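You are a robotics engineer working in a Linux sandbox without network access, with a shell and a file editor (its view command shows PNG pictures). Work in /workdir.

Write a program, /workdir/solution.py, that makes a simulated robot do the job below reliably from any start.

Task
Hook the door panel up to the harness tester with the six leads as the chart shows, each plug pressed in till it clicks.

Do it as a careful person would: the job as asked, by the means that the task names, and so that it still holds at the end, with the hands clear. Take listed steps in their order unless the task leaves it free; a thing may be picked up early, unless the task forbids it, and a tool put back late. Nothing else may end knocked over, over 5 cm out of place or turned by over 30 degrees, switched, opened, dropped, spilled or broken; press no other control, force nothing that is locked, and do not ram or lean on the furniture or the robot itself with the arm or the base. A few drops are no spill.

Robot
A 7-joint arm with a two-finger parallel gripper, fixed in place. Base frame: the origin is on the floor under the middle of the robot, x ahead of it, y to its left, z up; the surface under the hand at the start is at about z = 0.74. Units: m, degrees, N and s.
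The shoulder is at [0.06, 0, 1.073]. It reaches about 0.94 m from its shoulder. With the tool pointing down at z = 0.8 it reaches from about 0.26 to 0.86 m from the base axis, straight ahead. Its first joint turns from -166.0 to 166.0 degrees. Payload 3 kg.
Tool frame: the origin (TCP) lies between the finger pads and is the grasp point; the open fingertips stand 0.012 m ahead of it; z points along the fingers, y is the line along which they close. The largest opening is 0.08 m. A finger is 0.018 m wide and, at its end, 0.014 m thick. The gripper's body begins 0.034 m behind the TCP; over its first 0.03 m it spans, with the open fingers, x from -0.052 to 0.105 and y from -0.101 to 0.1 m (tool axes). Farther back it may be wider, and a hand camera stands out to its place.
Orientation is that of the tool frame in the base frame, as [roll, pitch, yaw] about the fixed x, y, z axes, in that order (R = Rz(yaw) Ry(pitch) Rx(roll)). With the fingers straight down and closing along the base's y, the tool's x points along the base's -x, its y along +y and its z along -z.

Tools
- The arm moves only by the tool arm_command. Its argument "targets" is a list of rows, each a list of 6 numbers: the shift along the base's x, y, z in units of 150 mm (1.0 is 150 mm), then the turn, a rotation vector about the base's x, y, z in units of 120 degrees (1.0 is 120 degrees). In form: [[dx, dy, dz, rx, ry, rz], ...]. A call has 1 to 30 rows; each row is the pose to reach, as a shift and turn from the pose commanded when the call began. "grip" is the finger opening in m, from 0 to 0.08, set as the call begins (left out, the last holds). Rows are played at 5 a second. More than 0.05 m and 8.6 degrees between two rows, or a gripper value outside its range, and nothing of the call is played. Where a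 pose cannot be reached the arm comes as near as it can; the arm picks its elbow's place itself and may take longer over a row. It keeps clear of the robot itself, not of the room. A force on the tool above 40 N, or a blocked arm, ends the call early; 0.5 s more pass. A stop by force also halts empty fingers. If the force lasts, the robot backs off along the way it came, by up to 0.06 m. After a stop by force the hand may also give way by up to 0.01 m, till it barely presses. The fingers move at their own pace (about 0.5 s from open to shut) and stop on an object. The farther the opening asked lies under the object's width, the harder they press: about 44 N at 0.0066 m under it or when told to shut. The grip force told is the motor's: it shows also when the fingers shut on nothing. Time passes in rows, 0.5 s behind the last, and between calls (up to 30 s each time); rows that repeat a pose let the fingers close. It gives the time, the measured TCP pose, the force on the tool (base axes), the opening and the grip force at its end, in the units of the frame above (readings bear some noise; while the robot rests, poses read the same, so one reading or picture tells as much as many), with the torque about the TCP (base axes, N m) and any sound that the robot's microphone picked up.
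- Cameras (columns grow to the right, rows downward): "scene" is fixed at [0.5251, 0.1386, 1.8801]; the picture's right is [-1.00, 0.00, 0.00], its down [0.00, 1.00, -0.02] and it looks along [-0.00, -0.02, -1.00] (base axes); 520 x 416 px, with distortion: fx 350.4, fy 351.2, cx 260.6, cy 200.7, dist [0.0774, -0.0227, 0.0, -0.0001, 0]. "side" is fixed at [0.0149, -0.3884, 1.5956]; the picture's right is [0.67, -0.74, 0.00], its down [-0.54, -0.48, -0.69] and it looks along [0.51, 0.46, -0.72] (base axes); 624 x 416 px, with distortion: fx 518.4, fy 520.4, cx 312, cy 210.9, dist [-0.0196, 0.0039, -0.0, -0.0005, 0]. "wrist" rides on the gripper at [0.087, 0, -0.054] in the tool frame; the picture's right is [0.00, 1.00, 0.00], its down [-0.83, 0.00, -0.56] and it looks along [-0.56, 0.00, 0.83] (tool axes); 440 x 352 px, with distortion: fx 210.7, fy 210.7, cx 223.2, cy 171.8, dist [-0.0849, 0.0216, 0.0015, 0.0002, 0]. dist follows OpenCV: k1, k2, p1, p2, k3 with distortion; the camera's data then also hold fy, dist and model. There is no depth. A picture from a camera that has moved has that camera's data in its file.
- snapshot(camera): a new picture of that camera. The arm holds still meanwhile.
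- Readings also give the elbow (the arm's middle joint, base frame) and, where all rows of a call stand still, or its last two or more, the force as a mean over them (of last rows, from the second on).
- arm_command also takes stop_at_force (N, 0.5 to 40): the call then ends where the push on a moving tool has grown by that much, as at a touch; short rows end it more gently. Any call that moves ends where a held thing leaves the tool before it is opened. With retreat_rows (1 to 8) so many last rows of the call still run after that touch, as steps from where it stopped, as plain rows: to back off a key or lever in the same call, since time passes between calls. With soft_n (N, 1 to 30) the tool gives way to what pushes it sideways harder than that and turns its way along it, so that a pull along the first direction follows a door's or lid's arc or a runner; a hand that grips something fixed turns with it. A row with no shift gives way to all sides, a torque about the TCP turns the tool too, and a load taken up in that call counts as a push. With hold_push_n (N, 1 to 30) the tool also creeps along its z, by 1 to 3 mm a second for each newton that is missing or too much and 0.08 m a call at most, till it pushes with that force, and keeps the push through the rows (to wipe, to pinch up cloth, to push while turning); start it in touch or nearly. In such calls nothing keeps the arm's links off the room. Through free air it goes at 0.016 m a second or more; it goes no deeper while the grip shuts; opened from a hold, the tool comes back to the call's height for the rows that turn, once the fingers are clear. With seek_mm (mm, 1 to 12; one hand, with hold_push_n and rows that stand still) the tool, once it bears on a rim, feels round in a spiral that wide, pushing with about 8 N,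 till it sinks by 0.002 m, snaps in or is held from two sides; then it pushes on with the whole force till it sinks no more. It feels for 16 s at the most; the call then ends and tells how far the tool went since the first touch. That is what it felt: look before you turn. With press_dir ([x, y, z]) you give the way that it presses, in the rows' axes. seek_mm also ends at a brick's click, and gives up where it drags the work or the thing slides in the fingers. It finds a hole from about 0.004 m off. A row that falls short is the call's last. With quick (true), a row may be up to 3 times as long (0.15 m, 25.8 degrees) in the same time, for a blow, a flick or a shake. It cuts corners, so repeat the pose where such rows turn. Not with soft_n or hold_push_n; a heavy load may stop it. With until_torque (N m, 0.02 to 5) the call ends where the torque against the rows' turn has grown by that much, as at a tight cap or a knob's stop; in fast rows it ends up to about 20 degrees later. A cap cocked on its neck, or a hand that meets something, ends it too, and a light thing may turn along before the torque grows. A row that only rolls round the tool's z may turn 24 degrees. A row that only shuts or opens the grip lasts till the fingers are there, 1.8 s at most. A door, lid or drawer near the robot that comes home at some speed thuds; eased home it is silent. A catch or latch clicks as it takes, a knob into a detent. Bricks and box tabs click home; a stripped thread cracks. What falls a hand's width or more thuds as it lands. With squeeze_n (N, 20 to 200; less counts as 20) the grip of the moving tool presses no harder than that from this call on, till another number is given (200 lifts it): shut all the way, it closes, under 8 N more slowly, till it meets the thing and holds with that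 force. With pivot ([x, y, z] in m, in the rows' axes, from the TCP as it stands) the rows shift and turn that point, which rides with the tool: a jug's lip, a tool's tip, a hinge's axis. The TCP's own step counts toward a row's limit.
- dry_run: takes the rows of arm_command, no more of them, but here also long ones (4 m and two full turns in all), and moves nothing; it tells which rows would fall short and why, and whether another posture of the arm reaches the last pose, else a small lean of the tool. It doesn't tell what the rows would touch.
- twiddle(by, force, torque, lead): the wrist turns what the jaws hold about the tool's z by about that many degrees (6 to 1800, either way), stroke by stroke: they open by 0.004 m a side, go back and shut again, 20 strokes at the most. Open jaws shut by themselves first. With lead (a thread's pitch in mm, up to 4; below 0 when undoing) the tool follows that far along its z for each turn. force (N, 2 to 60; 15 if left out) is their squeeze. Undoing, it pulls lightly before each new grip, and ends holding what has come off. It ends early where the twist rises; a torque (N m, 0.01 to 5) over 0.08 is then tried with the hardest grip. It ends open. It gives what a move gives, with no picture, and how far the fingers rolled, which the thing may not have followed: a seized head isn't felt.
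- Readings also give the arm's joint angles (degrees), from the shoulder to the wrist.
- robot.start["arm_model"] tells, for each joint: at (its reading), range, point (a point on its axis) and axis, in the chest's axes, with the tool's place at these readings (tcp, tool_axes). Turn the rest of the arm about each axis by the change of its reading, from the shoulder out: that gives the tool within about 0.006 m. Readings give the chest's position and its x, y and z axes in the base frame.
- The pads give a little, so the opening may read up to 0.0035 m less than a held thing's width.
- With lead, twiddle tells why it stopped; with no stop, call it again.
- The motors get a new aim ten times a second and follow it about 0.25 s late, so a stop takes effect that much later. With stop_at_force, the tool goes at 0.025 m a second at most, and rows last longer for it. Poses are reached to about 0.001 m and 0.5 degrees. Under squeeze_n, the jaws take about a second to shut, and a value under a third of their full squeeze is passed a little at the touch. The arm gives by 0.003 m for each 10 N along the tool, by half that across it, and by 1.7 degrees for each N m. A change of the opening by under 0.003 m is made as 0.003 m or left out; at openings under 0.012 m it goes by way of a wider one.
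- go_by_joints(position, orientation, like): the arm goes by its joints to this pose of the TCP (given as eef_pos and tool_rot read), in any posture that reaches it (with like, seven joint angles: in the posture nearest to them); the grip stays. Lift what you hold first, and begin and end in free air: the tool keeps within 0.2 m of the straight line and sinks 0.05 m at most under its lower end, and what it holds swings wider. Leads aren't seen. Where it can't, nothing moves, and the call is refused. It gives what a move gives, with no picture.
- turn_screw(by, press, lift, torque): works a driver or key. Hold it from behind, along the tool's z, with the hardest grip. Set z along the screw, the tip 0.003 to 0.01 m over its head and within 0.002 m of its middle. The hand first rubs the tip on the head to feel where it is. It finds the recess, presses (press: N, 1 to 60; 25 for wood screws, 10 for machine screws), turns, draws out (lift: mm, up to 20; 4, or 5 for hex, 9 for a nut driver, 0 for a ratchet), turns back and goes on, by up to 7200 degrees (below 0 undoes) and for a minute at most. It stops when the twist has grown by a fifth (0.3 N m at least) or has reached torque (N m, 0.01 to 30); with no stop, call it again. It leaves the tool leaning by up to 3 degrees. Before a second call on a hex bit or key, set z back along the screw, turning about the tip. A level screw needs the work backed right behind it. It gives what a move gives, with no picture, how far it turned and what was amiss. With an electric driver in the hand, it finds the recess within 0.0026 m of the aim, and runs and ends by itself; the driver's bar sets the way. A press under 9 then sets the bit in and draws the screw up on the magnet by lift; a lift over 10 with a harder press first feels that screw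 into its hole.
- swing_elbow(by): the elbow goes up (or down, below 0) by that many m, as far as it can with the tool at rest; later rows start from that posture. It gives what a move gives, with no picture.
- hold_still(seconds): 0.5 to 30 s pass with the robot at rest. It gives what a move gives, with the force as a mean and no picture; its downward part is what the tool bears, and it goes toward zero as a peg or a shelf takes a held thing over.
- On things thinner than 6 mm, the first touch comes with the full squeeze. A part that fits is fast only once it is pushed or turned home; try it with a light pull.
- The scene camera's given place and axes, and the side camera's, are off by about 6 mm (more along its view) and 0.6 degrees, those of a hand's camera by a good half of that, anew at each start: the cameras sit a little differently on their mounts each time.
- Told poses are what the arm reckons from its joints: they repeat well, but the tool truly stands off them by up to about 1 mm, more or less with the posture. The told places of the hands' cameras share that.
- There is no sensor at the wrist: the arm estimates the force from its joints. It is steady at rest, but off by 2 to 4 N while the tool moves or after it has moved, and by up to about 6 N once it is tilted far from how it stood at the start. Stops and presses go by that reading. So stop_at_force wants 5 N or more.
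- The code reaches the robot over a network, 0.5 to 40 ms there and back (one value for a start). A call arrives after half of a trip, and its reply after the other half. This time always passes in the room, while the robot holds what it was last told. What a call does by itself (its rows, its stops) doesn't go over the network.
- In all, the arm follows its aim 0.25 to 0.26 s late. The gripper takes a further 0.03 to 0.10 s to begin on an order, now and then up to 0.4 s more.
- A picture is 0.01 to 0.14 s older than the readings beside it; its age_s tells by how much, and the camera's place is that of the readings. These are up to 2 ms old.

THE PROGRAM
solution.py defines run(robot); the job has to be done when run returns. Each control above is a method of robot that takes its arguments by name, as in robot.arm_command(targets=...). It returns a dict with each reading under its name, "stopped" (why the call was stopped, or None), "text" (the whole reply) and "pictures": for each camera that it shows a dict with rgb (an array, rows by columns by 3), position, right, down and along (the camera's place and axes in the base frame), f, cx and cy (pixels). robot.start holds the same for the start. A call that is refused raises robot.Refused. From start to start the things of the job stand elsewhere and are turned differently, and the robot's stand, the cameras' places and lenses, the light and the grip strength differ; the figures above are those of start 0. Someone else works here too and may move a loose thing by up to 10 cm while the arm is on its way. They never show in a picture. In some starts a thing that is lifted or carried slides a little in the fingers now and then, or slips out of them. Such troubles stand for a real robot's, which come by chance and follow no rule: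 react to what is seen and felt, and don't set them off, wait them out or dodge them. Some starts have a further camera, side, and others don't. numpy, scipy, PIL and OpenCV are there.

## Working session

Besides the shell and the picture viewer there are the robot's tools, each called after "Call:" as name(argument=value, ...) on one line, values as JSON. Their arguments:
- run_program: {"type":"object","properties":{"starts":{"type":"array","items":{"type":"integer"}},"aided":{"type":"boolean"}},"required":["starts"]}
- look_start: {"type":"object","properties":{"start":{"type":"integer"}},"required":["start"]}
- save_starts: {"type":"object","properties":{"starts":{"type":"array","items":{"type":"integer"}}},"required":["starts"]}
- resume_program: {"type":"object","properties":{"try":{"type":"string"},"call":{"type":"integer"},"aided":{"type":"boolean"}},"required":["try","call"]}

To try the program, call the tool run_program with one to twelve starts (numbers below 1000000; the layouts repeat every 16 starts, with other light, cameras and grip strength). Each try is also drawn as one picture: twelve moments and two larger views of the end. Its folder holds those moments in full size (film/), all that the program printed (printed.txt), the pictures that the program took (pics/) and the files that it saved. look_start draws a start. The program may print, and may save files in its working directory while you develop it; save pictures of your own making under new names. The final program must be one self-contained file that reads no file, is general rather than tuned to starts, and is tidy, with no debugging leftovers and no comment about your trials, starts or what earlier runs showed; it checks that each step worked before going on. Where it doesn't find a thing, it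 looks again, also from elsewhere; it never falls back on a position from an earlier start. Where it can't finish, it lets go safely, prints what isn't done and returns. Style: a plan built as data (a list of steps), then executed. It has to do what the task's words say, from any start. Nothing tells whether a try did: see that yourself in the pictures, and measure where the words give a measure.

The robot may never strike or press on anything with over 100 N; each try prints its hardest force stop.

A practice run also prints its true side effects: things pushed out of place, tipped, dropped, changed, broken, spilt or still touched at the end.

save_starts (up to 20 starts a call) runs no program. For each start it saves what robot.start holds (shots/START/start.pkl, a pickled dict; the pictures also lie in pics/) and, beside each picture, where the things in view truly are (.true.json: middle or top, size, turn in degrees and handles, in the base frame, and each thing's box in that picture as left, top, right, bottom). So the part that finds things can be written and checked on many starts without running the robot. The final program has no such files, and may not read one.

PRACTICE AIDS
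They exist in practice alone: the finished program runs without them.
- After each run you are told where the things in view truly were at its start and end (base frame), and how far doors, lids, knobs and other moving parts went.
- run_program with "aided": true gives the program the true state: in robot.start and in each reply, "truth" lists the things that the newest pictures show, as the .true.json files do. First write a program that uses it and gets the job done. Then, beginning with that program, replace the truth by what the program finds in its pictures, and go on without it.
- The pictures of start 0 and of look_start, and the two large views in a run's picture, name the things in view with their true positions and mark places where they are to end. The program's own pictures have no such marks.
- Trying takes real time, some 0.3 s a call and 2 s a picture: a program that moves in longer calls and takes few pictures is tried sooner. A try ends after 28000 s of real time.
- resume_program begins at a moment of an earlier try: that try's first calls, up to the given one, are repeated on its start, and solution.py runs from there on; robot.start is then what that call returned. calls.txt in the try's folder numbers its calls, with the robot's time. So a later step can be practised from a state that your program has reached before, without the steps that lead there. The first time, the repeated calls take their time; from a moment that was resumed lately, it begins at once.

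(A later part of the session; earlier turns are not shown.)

```bash
cd /workdir && sed -n 278,388p src/g_job.py && cat src/h_plan.py src/z_dev.py
```

```text
        self.travel(backed(pose, 0.05), grip=opening)
        score, seen = PlugFit([self.view()], self.lead).near(plug)
        if score < 0.3 or np.linalg.norm((seen - plug)[:3, 3]) > 0.007:
            raise Trouble("the plug is no longer where it lay")
        self.come_round(seen @ inverse(plug) @ pose, hold, opening)
        self.arm.play([self.arm.pose], grip=0.0, squeeze_n=LIGHT_GRIP)
        width = self.arm.opening
        if not THICK - 0.002 < width < np.hypot(THICK, WIDE) + 0.001:
            raise Trouble(f"the fingers closed to {width:.4f} m, which is no plug")
        self.hold = Hold(hold.middle, hold.angle, width > (THICK + WIDE) / 2 - 0.0003)
        self.move(shifted(self.arm.pose, Z * 0.06), step=0.02)
        self.hold.wide = self.arm.opening > (THICK + WIDE) / 2 - 0.0003
        self.measure(beyond=10)

    def pinch(self, plug):
        """Take the lead by its cable, close to a plug that the hand cannot get at."""
        centre, views, opening, options = plug[:3, 3], self.views, 0.022, []
        self.look_at(centre, 0.23, tilt=45)
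        clutter = [(view.picture, view.clutter()) for view in views]
        for point, direction in cable_runs(views + self.views, self.lead, centre, 0.13):
            apart = np.linalg.norm(point - centre)
            for flip, tilt in itertools.product((0, 180), (0, 20, -20, 35, -35) if 0.035 < apart < 0.12 else ()):
                pose, cost = self.set_on(backed(hand(point, direction + flip, tilt), 0.006), opening,
                                         self.bench.floor(point) + 0.0005, clutter)
                options.append((cost + apart * 15 + abs(tilt) / 50 + 3 * max(plug[:3, 2] @ unit(point - centre), 0), pose))
        pose = cheapest(options, lambda pose: self.awkwardness(pose, opening))
        if pose is None:
            raise Trouble("the hand has no room to take the lead")
        self.tried.append(pose)
        self.travel(backed(pose, 0.05), grip=opening)
        self.move(backed(pose, 0.025))
        self.arm.touch(pose)
        self.arm.play([self.arm.pose], grip=0.0, squeeze_n=LIGHT_GRIP)
        if not 0.0008 < self.arm.opening < 0.009:
            raise Trouble("the fingers missed the cable")
        ahead = np.copysign(np.linalg.norm(centre - pose[:3, 3]), apply(inverse(pose), centre)[0])
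        self.hold = Hold((ahead, 0, 0.004), np.copysign(90, ahead), True)
        self.move(shifted(self.arm.pose, Z * 0.06), step=0.02)

    def measure(self, beyond=0):
        """See how the plug sits in the fingers, heeding turns beyond so many degrees; returns the picture."""
        if not is_plug(self.arm.opening):
            raise Trouble(f"the fingers stand at {self.arm.opening:.4f} m: the plug is askew or has slipped out")
        picture = self.snap()
        match, seen = fit_hold(picture, self.arm.pose, self.lead, self.balance, self.hold)
        change = max(abs(seen.angle - self.hold.angle), np.linalg.norm(seen.middle - self.hold.middle) / 0.0005)
        if match > 0.26 and self.hold.angle > -40 and change > beyond:
            self.hold = seen
        return picture

    # ------------------------------------------------------------ standing a plug up

    def walls(self):
        """Top edges to lever a plug's nose against, as (point, outward direction)."""
        for box, y in ((self.bench.tester, 0.06), (self.bench.tester, 0.03), (self.bench.tester, 0.0),
                       (self.bench.panel, -0.035)):
            for side in (-1, 1):
                yield apply(box.pose, (side * BOX_END, y, 0)), box.pose[:3, 0] * side

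    def levering(self, edge, outward, lean, skew):
        """Tool poses that swing the held plug into line by leaning its nose on a wall, and the new hold."""
        hold, sign = self.hold, self.hold.side
        axis = hold.pose[:3, 2]
        lever = (hold.tip - Z * 0.003) @ axis + 0.005
        pivot = hold.tip - axis * lever
        outward = turn(Z, skew) @ outward
        half, across = (0.0035, 0.005) if hold.wide else (0.005, 0.0035)
        edge = edge + outward * across * abs(np.tan(np.radians(skew)))
        lean = min(lean, abs(hold.angle) - UPRIGHT)
        slants = np.linspace(abs(hold.angle) - lean, UPRIGHT, int((abs(hold.angle) - lean - UPRIGHT) / 4) + 2)
        stages = [(slant, lean) for slant in slants] + [(UPRIGHT, a) for a in np.linspace(lean, 0, int(lean / 4) + 2)]
        poses = []
        for slant, tilt in stages:
            sin, cos = np.sin(np.radians(slant)), np.cos(np.radians(slant))
            depth = np.interp(slant, (UPRIGHT, 60), (0.008, 0.015))
            place = edge + outward * (lever * sin + half * cos) + Z * (lever * cos - depth)
            poses.append(hand(place, heading(outward * sign), -sign * tilt) @ frame(-pivot))
        after = Hold(pivot + turn(Y, sign * UPRIGHT)[:, 2] * (lever - TIP), sign * UPRIGHT, hold.wide, sign)
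        return [shifted(poses[0], outward * 0.006)] + poses, after, outward

    def stand_up(self):
        """Turn the held plug until it points along the fingers."""
        anchor, options = self.bench.anchor(self.lead), []
        for (edge, outward), lean, skew in itertools.product(self.walls(), (24, 16, 8, 0), (0, -25, 25)):
            if anchor is None or np.linalg.norm(edge - anchor) < CABLE - 0.085:
                cost = np.linalg.norm(edge - self.arm.position) * 5 + (24 - lean) / 40 + abs(skew) / 50
                options.append((cost + 3 * (outward @ self.bench.outward(self.arm.position) < 0),
                                self.levering(edge, outward, lean, skew)))

        def extra(option):
            poses = option[0]
            if min(self.bench.room(pose, self.hold.width) for pose in poses[::3] + poses[-1:]) < 0.003:
                return np.inf
            return max(self.arm.strain(poses[0]), self.arm.strain(poses[-1]))

        best = cheapest(options, extra)
        if best is None:
            raise Trouble("there is no wall to stand the plug up against")
        poses, after, outward = best
        self.carry(shifted(poses[0], Z * 0.03 + outward * 0.008), TABLE_Z + 0.15)
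        if not self.arm.touch(poses[0]):
            raise Trouble("something was in the way")
        self.move(*poses[1:], squeeze_n=LIGHT_GRIP)
        self.hold = after
        self.move(shifted(self.arm.pose, outward * 0.004), shifted(self.arm.pose, outward * 0.015 + Z * 0.04), step=0.02)
        self.measure()

    # ------------------------------------------------------------ carrying a lead

    def carry(self, goal, z):
        """Take the held plug over to a goal at about this height, as far as its lead allows."""


# ---------------------------------------------------------------- the plan

Step = collections.namedtuple("Step", "name action arguments tries")
PATIENCE = 2400                     # s; after this a step that fails is not begun again


def plugging_steps(job):
    """A step for each empty socket. Inner and short leads go first, and each lead's outer socket,
    so that a loose end never has to lie across plugs that are in."""
    leads = []
    for colour, tester_socket, panel_socket in job.wiring:
        ends = sorted([(job.bench.panel, panel_socket), (job.bench.tester, tester_socket)],
                      key=lambda end: -abs(end[1] - 2.5))
        leads.append((abs(ends[0][1] - 2.5), abs(tester_socket - panel_socket), colour, ends))
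    return [Step(f"{colour} lead into {box.name} socket {index + 1}", job.plug_in, (colour, box, index), 8)
            for _, _, colour, ends in sorted(leads, key=lambda lead: lead[:2])
            for box, index in ends if (box, index) not in job.bench.seated]


def succeeds(job, name, action, *arguments):
    try:
        action(*arguments)
    except (Trouble, job.robot.Refused) as trouble:
        print(f"{name}: {trouble}")
        return False
    return True


def execute(job, plan):
    """Do the steps in turn; one that fails is begun afresh with an empty hand."""
    for step in plan:
        job.tried = []
        for job.attempt in range(step.tries):
            if succeeds(job, step.name, step.action, *step.arguments):
                break
            succeeds(job, "get the hand clear", job.recover)
            if job.arm.state["clock"] > PATIENCE:
                return


def run(robot):
    job = Job(robot)
    execute(job, [Step("survey the bench", job.survey, (), 3)])
    if job.bench:
        execute(job, [Step("look for the leads", job.scan_table, (), 2)])
        for _ in range(3):
            if plugging_steps(job):
                execute(job, plugging_steps(job) + [Step("check the sockets", job.inspect, (), 2)])
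    execute(job, [Step("park the hand", job.park, (), 2)])
    undone = [step.name for step in plugging_steps(job)] if job.bench else ["all of the job"]
    print("Not done: " + "; ".join(undone) if undone else "All twelve plugs have clicked home.")


# ======== dev tail ========
import pickle, time, traceback
LOG = []
class Spy:
    def __init__(s, robot): s._r = robot; s.start = robot.start; s.n = 0; s.truth = None; s.job = None; s.clock = 0; s.Refused = robot.Refused
    def __getattr__(s, name):
        f = getattr(s._r, name)
        def call(**kw):
            r = f(**kw); s.n += 1; s.clock = r.get('clock', s.clock)
            if r.get('truth'): s.truth = r['truth']
            stack = [x.name for x in traceback.extract_stack()[:-1] if x.name not in ('call', 'wrapped', 'go', 'play', 'move', 'snap', 'view', 'run', '_run', 'execute', '<module>', '_run_code', '_run_module_as_main', 'plug_in', 'succeeds', 'dev_run', 'press')][-3:]
            if name in ('arm_command', 'swing_elbow', 'go_by_joints'):
                F = np.linalg.norm(r['contact_force'])
                LOG.append(dict(kind='move', n=s.n, name=name, kw={k: v for k, v in kw.items() if k != 'targets'}, rows=len(kw.get('targets', [])), stack=stack, r={k: v for k, v in r.items() if k not in ('pictures', 'truth', 'text')}))
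                if r['stopped'] or r.get('heard') or F > 9 or name == 'go_by_joints':
                    note('   call', s.n, '/'.join(stack), 'F', np.round(r['contact_force']).astype(int).tolist(), (r['stopped'] or '')[:70], r.get('heard', ''), np.round(np.array(r.get('the tool went since the first touch', [])) * 1000, 1).tolist())
            if name == 'snapshot':
                a = s.job.arm
                p = dict(r['pictures'][kw['camera']]); p['rgb'] = np.asarray(p['rgb'], np.uint8)
                LOG.append(dict(kind='pic', n=s.n, cam=kw['camera'], pic=p, truth=r.get('truth'), pose=a.pose, opening=a.state['opening'], stack=stack))
            return r
        return call
def note(*a):
    with open('notes.txt', 'a') as f: f.write(' '.join(str(x) for x in a) + '\n')
def print(*a): note('!!', *a)
def wrap_method(name, after, before=None):
    f = getattr(Job, name)
    def wrapped(self, *a, **k):
        if before: before(self, *a, **k)
        try: r = f(self, *a, **k)
        except (Trouble, self.robot.Refused): raise
        except Exception as e:
            note('!!!! BUG', traceback.format_exc()[-900:]); raise Trouble('bug')
        if after: after(self, r, *a, **k)
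        return r
    setattr(Job, name, wrapped)
def true_hold(job, colour):
    for t in job.robot.truth or []:
        if t['name'] == colour + ' plug':
            c = apply(inverse(job.arm.pose), t['centre'])
            if np.linalg.norm(c) < 0.035: return c, t.get('tilt')
_fit_hold = fit_hold
FITS = []
def fit_hold(*a):
    r = _fit_hold(*a); FITS.append((r[0], r[1], a[4])); return r
def after_measure(job, pic, *a, **k):
    h = job.hold; c = apply(h.pose, Z * 0.005); ax = job.arm.pose[:3, :3] @ h.pose[:3, 2]; m, f, g = FITS[-1]
    LOG.append(dict(kind='hold', n=job.robot.n, hold=(h.middle, h.angle, h.wide), guess=(g.middle, g.angle, g.wide), colour=job.lead))
    t = true_hold(job, job.lead)
    note('  hold@%d' % job.robot.n, '%s %.0f w%d ov%d' % (np.round(f.middle * 1000, 1).tolist(), f.angle, f.wide, f.overlap), 'guess %s %.0f' % (np.round(g.middle[[0, 2]] * 1000).tolist(), g.angle), 'match %.2f' % m, 'used' if h is f else 'KEPT',
         '| err %s tilt %.0f true %s' % (np.round((c - t[0]) * 1000, 1).tolist(), angle_between(ax, -Z), t[1]) if t else '')
wrap_method('measure', after_measure)
def after_grasp(job, r, plugs, *a, **k):
    LOG.append(dict(kind='plugs', n=job.robot.n, plugs=plugs, chosen=r and r[3], pose=r and r[0]))
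    if r is None: return note('  no grasp', [np.round((inverse(job.bench.top) @ p)[:3, 3], 3).tolist() for p in plugs])
    pose, hold, opening, plug = r; P = inverse(job.bench.top) @ plug
    c = apply(plug, Z * 0.005); err = [c - t['centre'] for t in job.robot.truth or [] if t['name'].endswith('plug') and np.linalg.norm(c - t['centre']) < 0.02]
    note('  grasp@%d' % job.robot.n, 'plug', np.round(P[:3, 3], 3).tolist(), 'r %.2f' % np.linalg.norm(plug[:2, 3]), 'head %.0f pitch %.0f xup %.2f' % (heading(P[:3, 2]), 90 - angle_between(plug[:3, 2], Z), abs(plug[2, 0])), '| ang %d w%d' % (hold.angle, hold.wide), 'lean %.0f open %.0f' % (angle_between(pose[:3, 2], -Z), opening * 1000), 'of', len(plugs), 'err', np.round(np.array(err[:1]) * 1000, 1).tolist())
wrap_method('best_grasp', after_grasp)
def dump_state(job, tag):
    b = job.bench
    LOG.append(dict(kind='state', n=job.robot.n, tag=tag, seated={(k[0].name, k[1]): v for k, v in b.seated.items()}, last_seen=dict(job.last_seen), litter={k: np.float16(v) for k, v in b.litter.items()}, places=[x.place.copy() for x in b.boxes]))
def before_plug(job, colour, box, index):
    dump_state(job, (colour, box.name, index))
    note('==', colour, box.name, index + 1, 'call', job.robot.n, 't %.0f' % job.robot.clock, 'q', np.round(job.arm.state['joint angles']).astype(int).tolist())
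wrap_method('plug_in', None, before_plug)
wrap_method('recover', None)
wrap_method('inspect', None)
wrap_method('put_down', lambda job, r: note('  put down at', np.round(apply(inverse(job.bench.top), job.last_seen[job.lead])[:2], 2).tolist(), 'call', job.robot.n))
wrap_method('pinch', lambda job, r, *a: note('  pinched', np.round(job.hold.middle, 3).tolist(), 'opening', job.arm.opening, 'call', job.robot.n))
def true_z(job, box, index):
    return [round((t['centre'][2] - (0.809 if box.name == 'tester' else 0.783)) * 1000) for t in job.robot.truth or [] if t['name'].endswith('plug') and np.linalg.norm(np.array(t['centre']) - box.sockets[index]) < 0.025]
_fit_rise = fit_rise
def fit_rise(picture, seat, colour, balance, wide):
    r = _fit_rise(picture, seat, colour, balance, wide); FITS.append(r); LOG.append(dict(kind='rise', seat=seat, colour=colour, wide=wide, fit=r)); return r
wrap_method('looks_home', lambda job, r, box, index: note('  looks@%d' % job.robot.n, r, 'match %.2f rise %.1f' % (FITS[-1][0], FITS[-1][1] * 1000), 'true', true_z(job, box, index)))
wrap_method('feel_rise', lambda job, r, box, index: note('  felt@%d' % job.robot.n, r if r is None else round(r * 1000, 1)))
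wrap_method('draw_out', lambda job, r, box, index: note('  drawn out@%d' % job.robot.n))
BENCH0 = []
wrap_method('survey', lambda job, r: BENCH0.extend([job.bench.tester.place.copy(), job.bench.panel.place.copy(), job.bench.chart]))
wrap_method('scan_table', lambda job, r: note({k: np.round(apply(inverse(job.bench.top), v)[:2], 2).tolist() for k, v in job.last_seen.items()}))
def finish(job):
    b = job.bench
    pickle.dump(dict(log=LOG, corr=job.arm.correction, balance=job.balance, wiring=job.wiring, bench=BENCH0, faces=b and [x.face for x in b.boxes]), open('log.pkl', 'wb'))
def restore(job, rundir, call):
    D = pickle.load(open('/workdir/runs/%s/log.pkl' % rundir, 'rb'))
    job.arm.correction, job.balance, job.wiring = D['corr'], D['balance'], D['wiring']
    BENCH0.extend(D['bench'])
    b = job.bench = Bench(Box('tester', *D['bench'][0]), Box('panel', *D['bench'][1]), D['bench'][2])
    e = [e for e in D['log'] if e['kind'] == 'state' and e['n'] <= call][-1]
    for box, face, place in zip(b.boxes, D['faces'], e['places']): box.face, box.place = face, place
    b.seated = {(getattr(b, k[0]), k[1]): v for k, v in e['seated'].items()}
    job.last_seen = dict(e['last_seen']); b.litter = {k: np.float32(v) for k, v in e['litter'].items()}
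    job.robot.n = call
_run, _init = run, Job.__init__
def init(self, robot): _init(self, robot); robot.job = self
Job.__init__ = init
def dev_run(robot, body):
    spy = Spy(robot); t0 = time.process_time()
    try: body(spy)
    except Exception: note('!!!!', traceback.format_exc()[-1200:])
    job = spy.job
    try:
        for cam in robot.start['pictures']: job.arm.snap(cam)
    finally:
        note('END seated', len(job.bench.seated) if job.bench else 0, 't %.0f' % spy.clock, 'cpu %.0f' % (time.process_time() - t0))
        finish(job)
def resumed(robot, rundir, call):
    st = dict(robot.start); note('keys', list(st))
    if 'wrist' not in st.get('pictures', {}): st['pictures'] = robot._r.snapshot(camera='wrist')['pictures']
    if 'arm_model' not in st:
        import os
        n = int(rundir.split('start')[1]); n = n if os.path.exists('/workdir/shots/%d' % n) else n % 16
        st['arm_model'] = pickle.load(open('/workdir/shots/%d/start.pkl' % n, 'rb'))['arm_model']
    robot.start = st
    job = Job(robot); restore(job, rundir, call)
    return job
```

```bash
cd /workdir && cat src/f_bench.py src/e_z_hold.py src/c_boxes.py
```

```text
# ---------------------------------------------------------------- room for the hand

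def skin(low, high, step):
    """Points on the surface of a block."""
    axes = [np.linspace(a, b, int(abs(b - a) / step) + 2) for a, b in zip(low, high)]
    points = np.array(list(itertools.product(*axes)))
    return points[(np.isclose(points, low) | np.isclose(points, high)).any(1)]


HAND_BODY = np.vstack([skin((-0.023, -0.101, -0.046), (0.023, 0.101, -0.034), 0.012),     # palm
                       skin((-0.033, -0.103, -0.100), (0.033, 0.103, -0.046), 0.018),
                       skin((-0.054, -0.025, -0.100), (-0.033, 0.025, -0.044), 0.012),    # its back
                       skin((0.060, -0.030, -0.100), (0.106, 0.030, -0.056), 0.012),      # camera
                       skin((-0.05, -0.05, -0.28), (0.05, 0.05, -0.10), 0.03)])           # wrist
FINGER = np.vstack([skin((-0.009, 0, -0.009), (0.009, 0.014, 0.012), 0.007),
                    skin((-0.0105, 0.002, -0.034), (0.0105, 0.025, -0.016), 0.012)])
CABLE = 0.345                       # from plug to plug
TAIL_REACH = 0.245                  # how far from its socket a lead's other plug can lie
TABLE = (-0.55, -0.2), (0.55, 0.4)  # the part of the table that is worked on, about the panel's sockets


def finger_points(opening):
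    return np.vstack([FINGER + Y * opening / 2, (FINGER + Y * opening / 2) * (1, -1, 1)])


class Bench:
    """What stands on the table, and which sockets hold a plug."""

    def __init__(self, tester, panel, chart):
        self.tester, self.panel, self.chart = tester, panel, chart
        self.seated = {}                                        # (box, socket) -> colour
        yaw = panel.place[3] + wrap(tester.place[3] - panel.place[3]) / 2
        self.top = frame((*panel.place[:2], TABLE_Z), turn(Z, yaw))
        self.spots = plane_points(self.top, *(np.arange(low, high, 0.004) for low, high in zip(*TABLE)))
        self.litter = {}                                        # colour -> the spots its lead covers

    @property
    def boxes(self):
        return self.tester, self.panel

    @staticmethod
    def bounds(box):
        near, far = DEPTH[box.name]
        return np.array((-BOX_END, near, -HEIGHT[box.name])), np.array((BOX_END, far, 0))

    def sockets_of(self, colour):
        return [(box, index) for (box, index), other in self.seated.items() if other == colour]

    def anchor(self, colour):
        """Where the lead leaves its plugged end, if it has one."""
        return next((box.sockets[index] + Z * 0.035 for box, index in self.sockets_of(colour)), None)

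    def outward(self, point):
        """The direction from the boxes to the end of the table that this point is nearer to."""
        return self.top[:3, 0] * np.copysign(1, apply(inverse(self.top), point)[0])

    def floor(self, point):
        """The height of what lies under a point."""
        for box in self.boxes:
            (low, high), local = self.bounds(box), apply(inverse(box.pose), point)
            if np.all((low < local)[:2] & (local < high)[:2]):
                return box.place[2]
        return TABLE_Z

    def solids(self):
        """Everything rigid, and whatever may stand beyond the table's ends, as (frame, low corner, high corner)."""
        width, height = CHART_SIZE
        foot = frame(self.chart[:3, 3], turn(Z, heading(self.chart[:3, 0])))
        solids = [(box.pose, *self.bounds(box)) for box in self.boxes]
        solids += [(self.panel.pose, (-0.17, -0.103, 0), (0.16, -0.058, 0.021)),
                   (self.chart, (-width / 2 - 0.005, 0, -0.03), (width / 2 + 0.005, height + 0.005, 0.008)),
                   (foot, (-width / 2 - 0.005, 0, 0), (width / 2 + 0.005, 0.18, 0.006)),
                   (self.top, (TABLE[1][0], -1, -1), (1, 1, 1)), (self.top, (-1, -1, -1), (TABLE[0][0], 1, 1))]
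        return solids + [(box.pose, (SOCKET_X[i] - x, -y, 0), (SOCKET_X[i] + x, y, top)) for box, i in self.seated
                         for x, y, top in ((WIDE / 2, THICK / 2, LONG), (SLEEVE[1], SLEEVE[1], LONG / 2 - SLEEVE[2]))]

    def clearance(self, points):
        """How far the points stay from the things on the table."""
        gaps = []
        for pose, low, high in self.solids():
            local = apply(inverse(pose), points)
            gaps.append(np.maximum(low - local, local - high).max(-1).min())
        return min(gaps)

    def room(self, pose, opening):
        """How far the hand stays from those things and, but for its fingers, from a lying plug."""
        body, fingers = apply(pose, HAND_BODY), apply(pose, finger_points(opening))
        return min(self.clearance(np.vstack([body, fingers])), body[:, 2].min() - TABLE_Z - 0.012)

    def is_free(self, pose, margin):
        """Whether the open hand is clear of all things and does not reach down between the plugged leads."""
        x, y, z = apply(inverse(self.top) @ pose, finger_points(0.08)).T
        among_cables = self.seated and np.any((np.abs(x) < BOX_END + 0.02) & (np.abs(y - 0.05) < 0.15) & (z < 0.2))
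        return not among_cables and self.room(pose, 0.08) > margin

    def note_litter(self, views):
        """Update where the leads lie on the table."""
        spots = self.spots + Z * 0.005
        seen = np.min([view.picture.sample(view.open, spots) for view in views], 0) > 0.9
        for colour in views[0].colour:
            covered = np.min([view.picture.sample(cv2.dilate(view.own(colour), np.ones((3, 3))), spots)
                              for view in views], 0)
            self.litter[colour] = np.where(seen, covered, self.litter.get(colour, 0))

    def clear_place(self, places, ignored):
        """The best of some (cost, place on the table) by how near other leads lie, as (cost, place)."""
        litter = sum(spots for colour, spots in self.litter.items() if colour not in ignored) + 0 * self.spots[..., 0]
        return min(((cost + 0.02 * np.sum(litter * np.exp(-np.sum((self.spots - place) ** 2, -1) / 0.035 ** 2))
                     + 20 * max(np.linalg.norm(place[:2]) - 0.74, 0.42 - np.linalg.norm(place[:2]), 0)
                     + 20 * max(0.08 - self.clearance(place[None] + Z * 0.003), 0), place)
                    for cost, place in places), key=lambda option: option[0])

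    def tail_place(self, box, index, ignored, shunned=None):
        """Where the loose end of a lead that is in this socket can rest, as (cost, place)."""
        socket, places = np.r_[box.sockets[index][:2], TABLE_Z], []
        for angle, short in itertools.product(range(-36, 37, 4), (0, 0.025, 0.05)):
            place = socket + turn(Z, angle) @ self.outward(socket) * (TAIL_REACH - short)
            y = apply(inverse(self.top), place)[1]
            if y > -0.09 and (shunned is None or np.linalg.norm(place - shunned) > 0.04):
                places.append((abs(angle) / 90 + max(y - 0.08, 0) * 10 + short * 5, place))
        return self.clear_place(places, ignored)

    def lead_place(self, near, ignored, shunned):
        """Where the held plug of a free lead can be laid, as (cost, place)."""
        places = [apply(self.top, (x, y, 0)) for x in (-0.34, -0.28, 0.28, 0.34) for y in np.arange(-0.04, 0.17, 0.03)]
        return self.clear_place([(2 * np.linalg.norm(place - near), place) for place in places
                                 if np.linalg.norm(place - shunned) > 0.04], ignored)

    def mask(self, view):
        """Tell a view where fixed things, or things off the table, may show in a lead's colour."""
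        rows, columns = view.open.shape
        pixels = np.stack(np.meshgrid(np.arange(1.5, columns, 4), np.arange(1.5, rows, 4)), -1)
        local = apply(inverse(self.top), view.picture.on_level(pixels, TABLE_Z))[:, :2]
        on_table = np.all((local > TABLE[0]) & (local < TABLE[1]), 1).reshape(pixels.shape[:2])
        for telling in view.telling.values():
            telling *= cv2.resize(on_table.astype(np.float32), (columns, rows))
        width, height = CHART_SIZE
        view.blank(apply(self.chart, block((-width / 2 - 0.005, -0.003, -0.02), (width / 2 + 0.005, height + 0.01, 0))),
                   view.telling.values())
        view.blank(apply(self.tester.pose, block((-0.17, 0.048, 0), (0.02, 0.086, 0))), [view.telling["blue"]])
        view.blank(apply(self.panel.pose, block((0.06, -0.10, 0), (0.105, -0.06, 0.018))),
                   [view.telling["orange"], view.telling["yellow"]])
        for box in self.boxes:
            low, high = self.bounds(box)
            view.blank(apply(box.pose, block(low - 0.002, high + 0.002)), [view.telling["white"]])


# ---------------------------------------------------------------- the plug in the fingers

CHAMFER = 0.0016                    # of the body's edges


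class Hold:
    """How a plug sits between the fingers: its middle, its angle toward the camera, the side held.
    `side` is 1 where the cable leaves away from the camera, else -1."""

    def __init__(self, middle, angle, wide, side=1):
        self.middle, self.angle, self.wide = np.array(middle, float), angle, wide
        self.side = np.sign(angle) if abs(angle) > 15 else side

    @property
    def pose(self):
        return frame(self.middle, turn(Y, self.angle) @ turn(Z, 0 if self.wide else 90))

    @property
    def tip(self):
        return apply(self.pose, Z * TIP)

    @property
    def width(self):
        return WIDE if self.wide else THICK

    @property
    def overlap(self):
        """How much of the plug's side lies on a pad, in square millimetres."""
        pad = plane_points(frame(rotation=turn(X, 90)), np.arange(-0.0085, 0.009, 0.001), np.arange(-0.0085, 0.012, 0.001))
        x, _, z = np.abs(apply(inverse(frame(self.middle, turn(Y, self.angle))), pad)).T
        return np.sum((x < (THICK + WIDE - self.width) / 2 - 0.001) & (z < LONG / 2 - 0.001))


def steps(image):
    """How much an image rises downward and rightward, as a share of its level there."""
    image = cv2.GaussianBlur(np.maximum(image, 0), (0, 0), 0.7)
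    level = cv2.dilate(image, np.ones((7, 7))) + 6
    return [cv2.Sobel(image, -1, dx, 1 - dx, ksize=3) / level / 4 for dx in (0, 1)]


def edge_matcher(picture, tool, colour, balance, wide):
    """A function that tells how well each edge of a plug shows, for rows of (middle, angle) in the tool's frame."""
    rgb = picture.rgb * np.float32(balance)
    tone = np.float32(CHROMA[colour]) - 1 / 3 if colour in CHROMA else np.full(3, 1 / 3, np.float32)
    (down, right), (lighter, _) = steps(rgb @ (tone / np.abs(tone).sum())), steps(rgb.mean(2))
    front, side, nose = (THICK / 2, WIDE / 2, 0.0035) if wide else (WIDE / 2, THICK / 2, 0.005)
    body = np.array([(x * (front - CHAMFER * cut), z * (LONG / 2 - CHAMFER * (1 - cut)))
                     for x in (1, -1) for z in (1, -1) for cut in (0, 1)])
    middle, flanks = (-0.0008, 0.0008), (0.0018 - side, side - 0.0018)

    def matches(values):
        spin = Rotation.from_rotvec(np.outer(values[:, 3], Y), degrees=True).as_matrix()

        def pixels(section, ys):
            points = np.array([(x, y, z) for y in ys for x, z in section])
            spots = picture.project(apply(tool, points @ spin.transpose(0, 2, 1) + values[:, None, :3]))
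            return spots.reshape(len(values), len(ys), len(section), 2).astype(np.float32)

        def edge(section, ys, choose):
            spots = pixels(section, ys)
            return np.take_along_axis(spots, choose(spots[..., 1:], 2)[:, :, None], 2)[:, :, 0]

        def read(image, spots):
            return cv2.remap(image, spots[..., 0], spots[..., 1], cv2.INTER_CUBIC).mean(1)

        def unless_hidden(match, upper, lower):
            return 0.15 + (match - 0.15) * np.clip((lower - upper)[:, 0, 1] / 3, 0, 1)

        tip = edge([(nose, TIP), (-nose, TIP)], (-0.002, 0, 0.002), np.argmin)
        brow = edge([*body[:2], (nose, LONG / 2)], middle, np.argmin)
        collar = edge([*body[2:4], (SLEEVE[0], -LONG / 2)], middle, np.argmax)
        cuff = edge([SLEEVE[1:]], middle, np.argmax)
        sides = pixels([(front - 0.001, z) for z in np.linspace(-0.01, 0.01, 5)], (-side, side))
        return np.array([unless_hidden(-read(lighter, tip), tip[:, 1:], brow[:, :1]), read(down, brow),
                         read(down, edge(body, flanks, np.argmin)), -read(down, edge(body, flanks, np.argmax)),
                         -read(down, collar), unless_hidden(read(down, cuff), collar, cuff),
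                         read(right, sides[:, 0]), -read(right, sides[:, 1])])

    return matches


def fit_hold(picture, tool, colour, balance, guess):
    """The hold whose edges best match the picture, as (match, Hold); a good match is over 0.25."""
    matches, expected = edge_matcher(picture, tool, colour, balance, guess.wide), np.r_[guess.middle, guess.angle]

    def merit(values):
        surprise = (((values - expected) / (0.003, 0.0005, 0.003, 8)) ** 2).sum(1)
        return matches(values).sum(0) - 0.12 * np.log1p(surprise / 3)

    fits = np.array([climb(merit, expected, (0.0025, 0.0004, 0.0025, 7), 8, 1200, 40)]
                    + [climb(merit, (0, 0, 0.012, angle), (0.005, 0.0004, 0.005, 15), 9, 1200, 30)
                       for angle in (-60, -20, 15, 50, 85)])
    best = fits[merit(fits).argmax()]
    return matches(best[None]).mean(), Hold(best[:3], best[3], guess.wide, guess.side)


def fit_rise(picture, seat, colour, balance, wide):
    """How far a plug stands above its seat, a frame amid the plug when it is home, as (match, rise)."""
    matches = edge_matcher(picture, seat, colour, balance, wide)

    def merit(values):
        return matches(values)[1:].sum(0) - 0.1 * ((values / (0.0004, 0.0008, 0.02, 2)) ** 2).sum(1)

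    best = climb(merit, (0, 0, -0.002, 0), (0.0005, 0.0008, 0.003, 2), 6, 800, 30)
    return matches(best[None])[1:].mean(), -best[2]


def find_boxes(picture):
    """Both boxes roughly, from one picture that shows all twelve sockets."""
    for score, tester, light in socket_rows(picture, "tester")[:2]:
        for other, panel, dim in socket_rows(picture, "panel")[:3]:
            x, y, _ = apply(inverse(tester.pose), panel.place[:3])
            if min(score, other) > 0.6 and light > dim and abs(x) < 0.1 and -0.2 < y < -0.05:
                return tester, panel
    return None


def ring_sightings(picture, box):
    """The pixels of the box's sockets that this picture shows clearly, by socket."""
    step, found = 0.0005, {}
    offsets = np.arange(-54, 55) * step
    for index, socket in enumerate(box.sockets):
        place = frame(socket, box.pose[:3, :3])
        patch = picture.sample(picture.grey, plane_points(place, offsets, offsets), np.nan)
        sight = socket - picture.pose[:3, 3]
        if np.isnan(patch[18:-18, 18:-18]).any() or angle_between(sight, -Z) > 55:
            continue
        pattern = ring_pattern(step, 0.7 * np.linalg.norm(sight) / picture.focal[0], 0.017)
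        match = cv2.matchTemplate(np.nan_to_num(patch), pattern, cv2.TM_CCOEFF_NORMED)
        _, best, _, (column, row) = cv2.minMaxLoc(match[1:-1, 1:-1])
        if best > 0.65:
            peak = [centre + 1 - (len(match) - 1) / 2 + (c - a) / (2 * (2 * b - a - c) + 1e-9)
                    for centre, (a, b, c) in ((column, match[row + 1, column:column + 3]),
                                              (row, match[row:row + 3, column + 1]))]
            found[index] = picture.project(apply(place, np.r_[peak, 0] * step))
    return found


def socket_offset(picture, box, index):
    """How far a socket lies from where it is thought to be, by the rings in one picture."""
    rings = ring_sightings(picture, box)
    if not rings:
        return np.zeros(3)
    offsets = picture.on_level(list(rings.values()), box.place[2]) - box.sockets[list(rings)]
    weights = (np.linalg.norm(offsets, axis=1) < 0.003) / (1 + np.abs(np.array(list(rings)) - index)) ** 2
    return weights @ offsets / (weights.sum() + 0.02)


def adjust(pictures, boxes):
    """Fit the boxes and the hand camera's mounting to all pictures; returns the mounting."""
    spread = np.array([0.004] * 3 + [0.008] * 3)
    values = np.r_[np.zeros(6), boxes[0].place, boxes[1].place]
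    for _ in range(3):
        seen = [(picture, which, ring_sightings(picture, box))
                for picture in pictures for which, box in enumerate(boxes)]
        seen = [entry for entry in seen if entry[2]]

        def misfit(v):
            sockets = [Box("", *v[6:10]).sockets, Box("", *v[10:]).sockets]
            errors = [picture.project(sockets[which][list(rings)], picture.told @ nudge(v[:6]))
                      - list(rings.values()) for picture, which, rings in seen]
            return np.r_[np.concatenate(errors).ravel() / 0.5, v[:6] / spread]

        if sum(len(rings) for _, _, rings in seen) < 30:
            raise Trouble("too few sockets showed in the pictures")
        fit = least_squares(misfit, values, loss="soft_l1", x_scale="jac")
        values = fit.x
        boxes[0].place, boxes[1].place = values[6:10], values[10:]
        for picture in pictures:
            picture.pose = picture.told @ nudge(values[:6])
    if np.median(np.abs(fit.fun)) > 2.0:
        raise Trouble("the pictures disagree on where the sockets are")
    return nudge(values[:6])


def top_print(picture, box, yaw=0.0, margin=0):
    """The print on a box's top, at 2 mm a pixel and evened out for light; NaN where it is not in view."""
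    near, far = DEPTH[box.name]
    xs, ys = (low + 0.002 * np.arange(-margin, round((high - low) / 0.002) + margin)
              for low, high in ((0.006 - BOX_END, BOX_END - 0.004), (max(near, -0.05) + 0.006, far - 0.004)))
    grey = picture.sample(picture.grey, plane_points(box.pose @ frame(rotation=turn(Z, yaw)), xs, ys), np.nan)
    seen = np.isfinite(grey).astype(np.float32)
    light = np.log(np.nan_to_num(grey) + 10) * seen
    fine, coarse = (cv2.GaussianBlur(light, (0, 0), blur) / (cv2.GaussianBlur(seen, (0, 0), blur) + 1e-6)
                    for blur in (0.8, 4))
    return np.where(seen, np.clip(fine - coarse, -0.3, 0.3), np.float32(np.nan))


def follow(picture, box):
    """Find a box again by its print if the picture shows that it has been shifted."""
    def best_match(yaw, margin):
        match = cv2.matchTemplate(np.nan_to_num(top_print(picture, box, yaw, margin)), box.face, cv2.TM_CCORR_NORMED)
        _, score, _, place = cv2.minMaxLoc(match)
        return score, yaw, (np.array(place) - margin) * 0.002

    if np.isnan(top_print(picture, box)).mean() > 0.5 or angle_between(box.place[:3] - picture.pose[:3, 3], -Z) > 55:
        return
    stayed = best_match(0, 0)[0]
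    if stayed < 0.55:
        score, yaw, shift = max((best_match(yaw, 60) for yaw in range(-30, 31)), key=lambda match: match[0])
        if score > max(0.45, stayed + 0.12):
            box.place[3] += yaw
            box.place[:2] += box.pose[:2, :2] @ shift
            print(f"the {box.name} has been shifted by {np.linalg.norm(shift):.3f} m")
```

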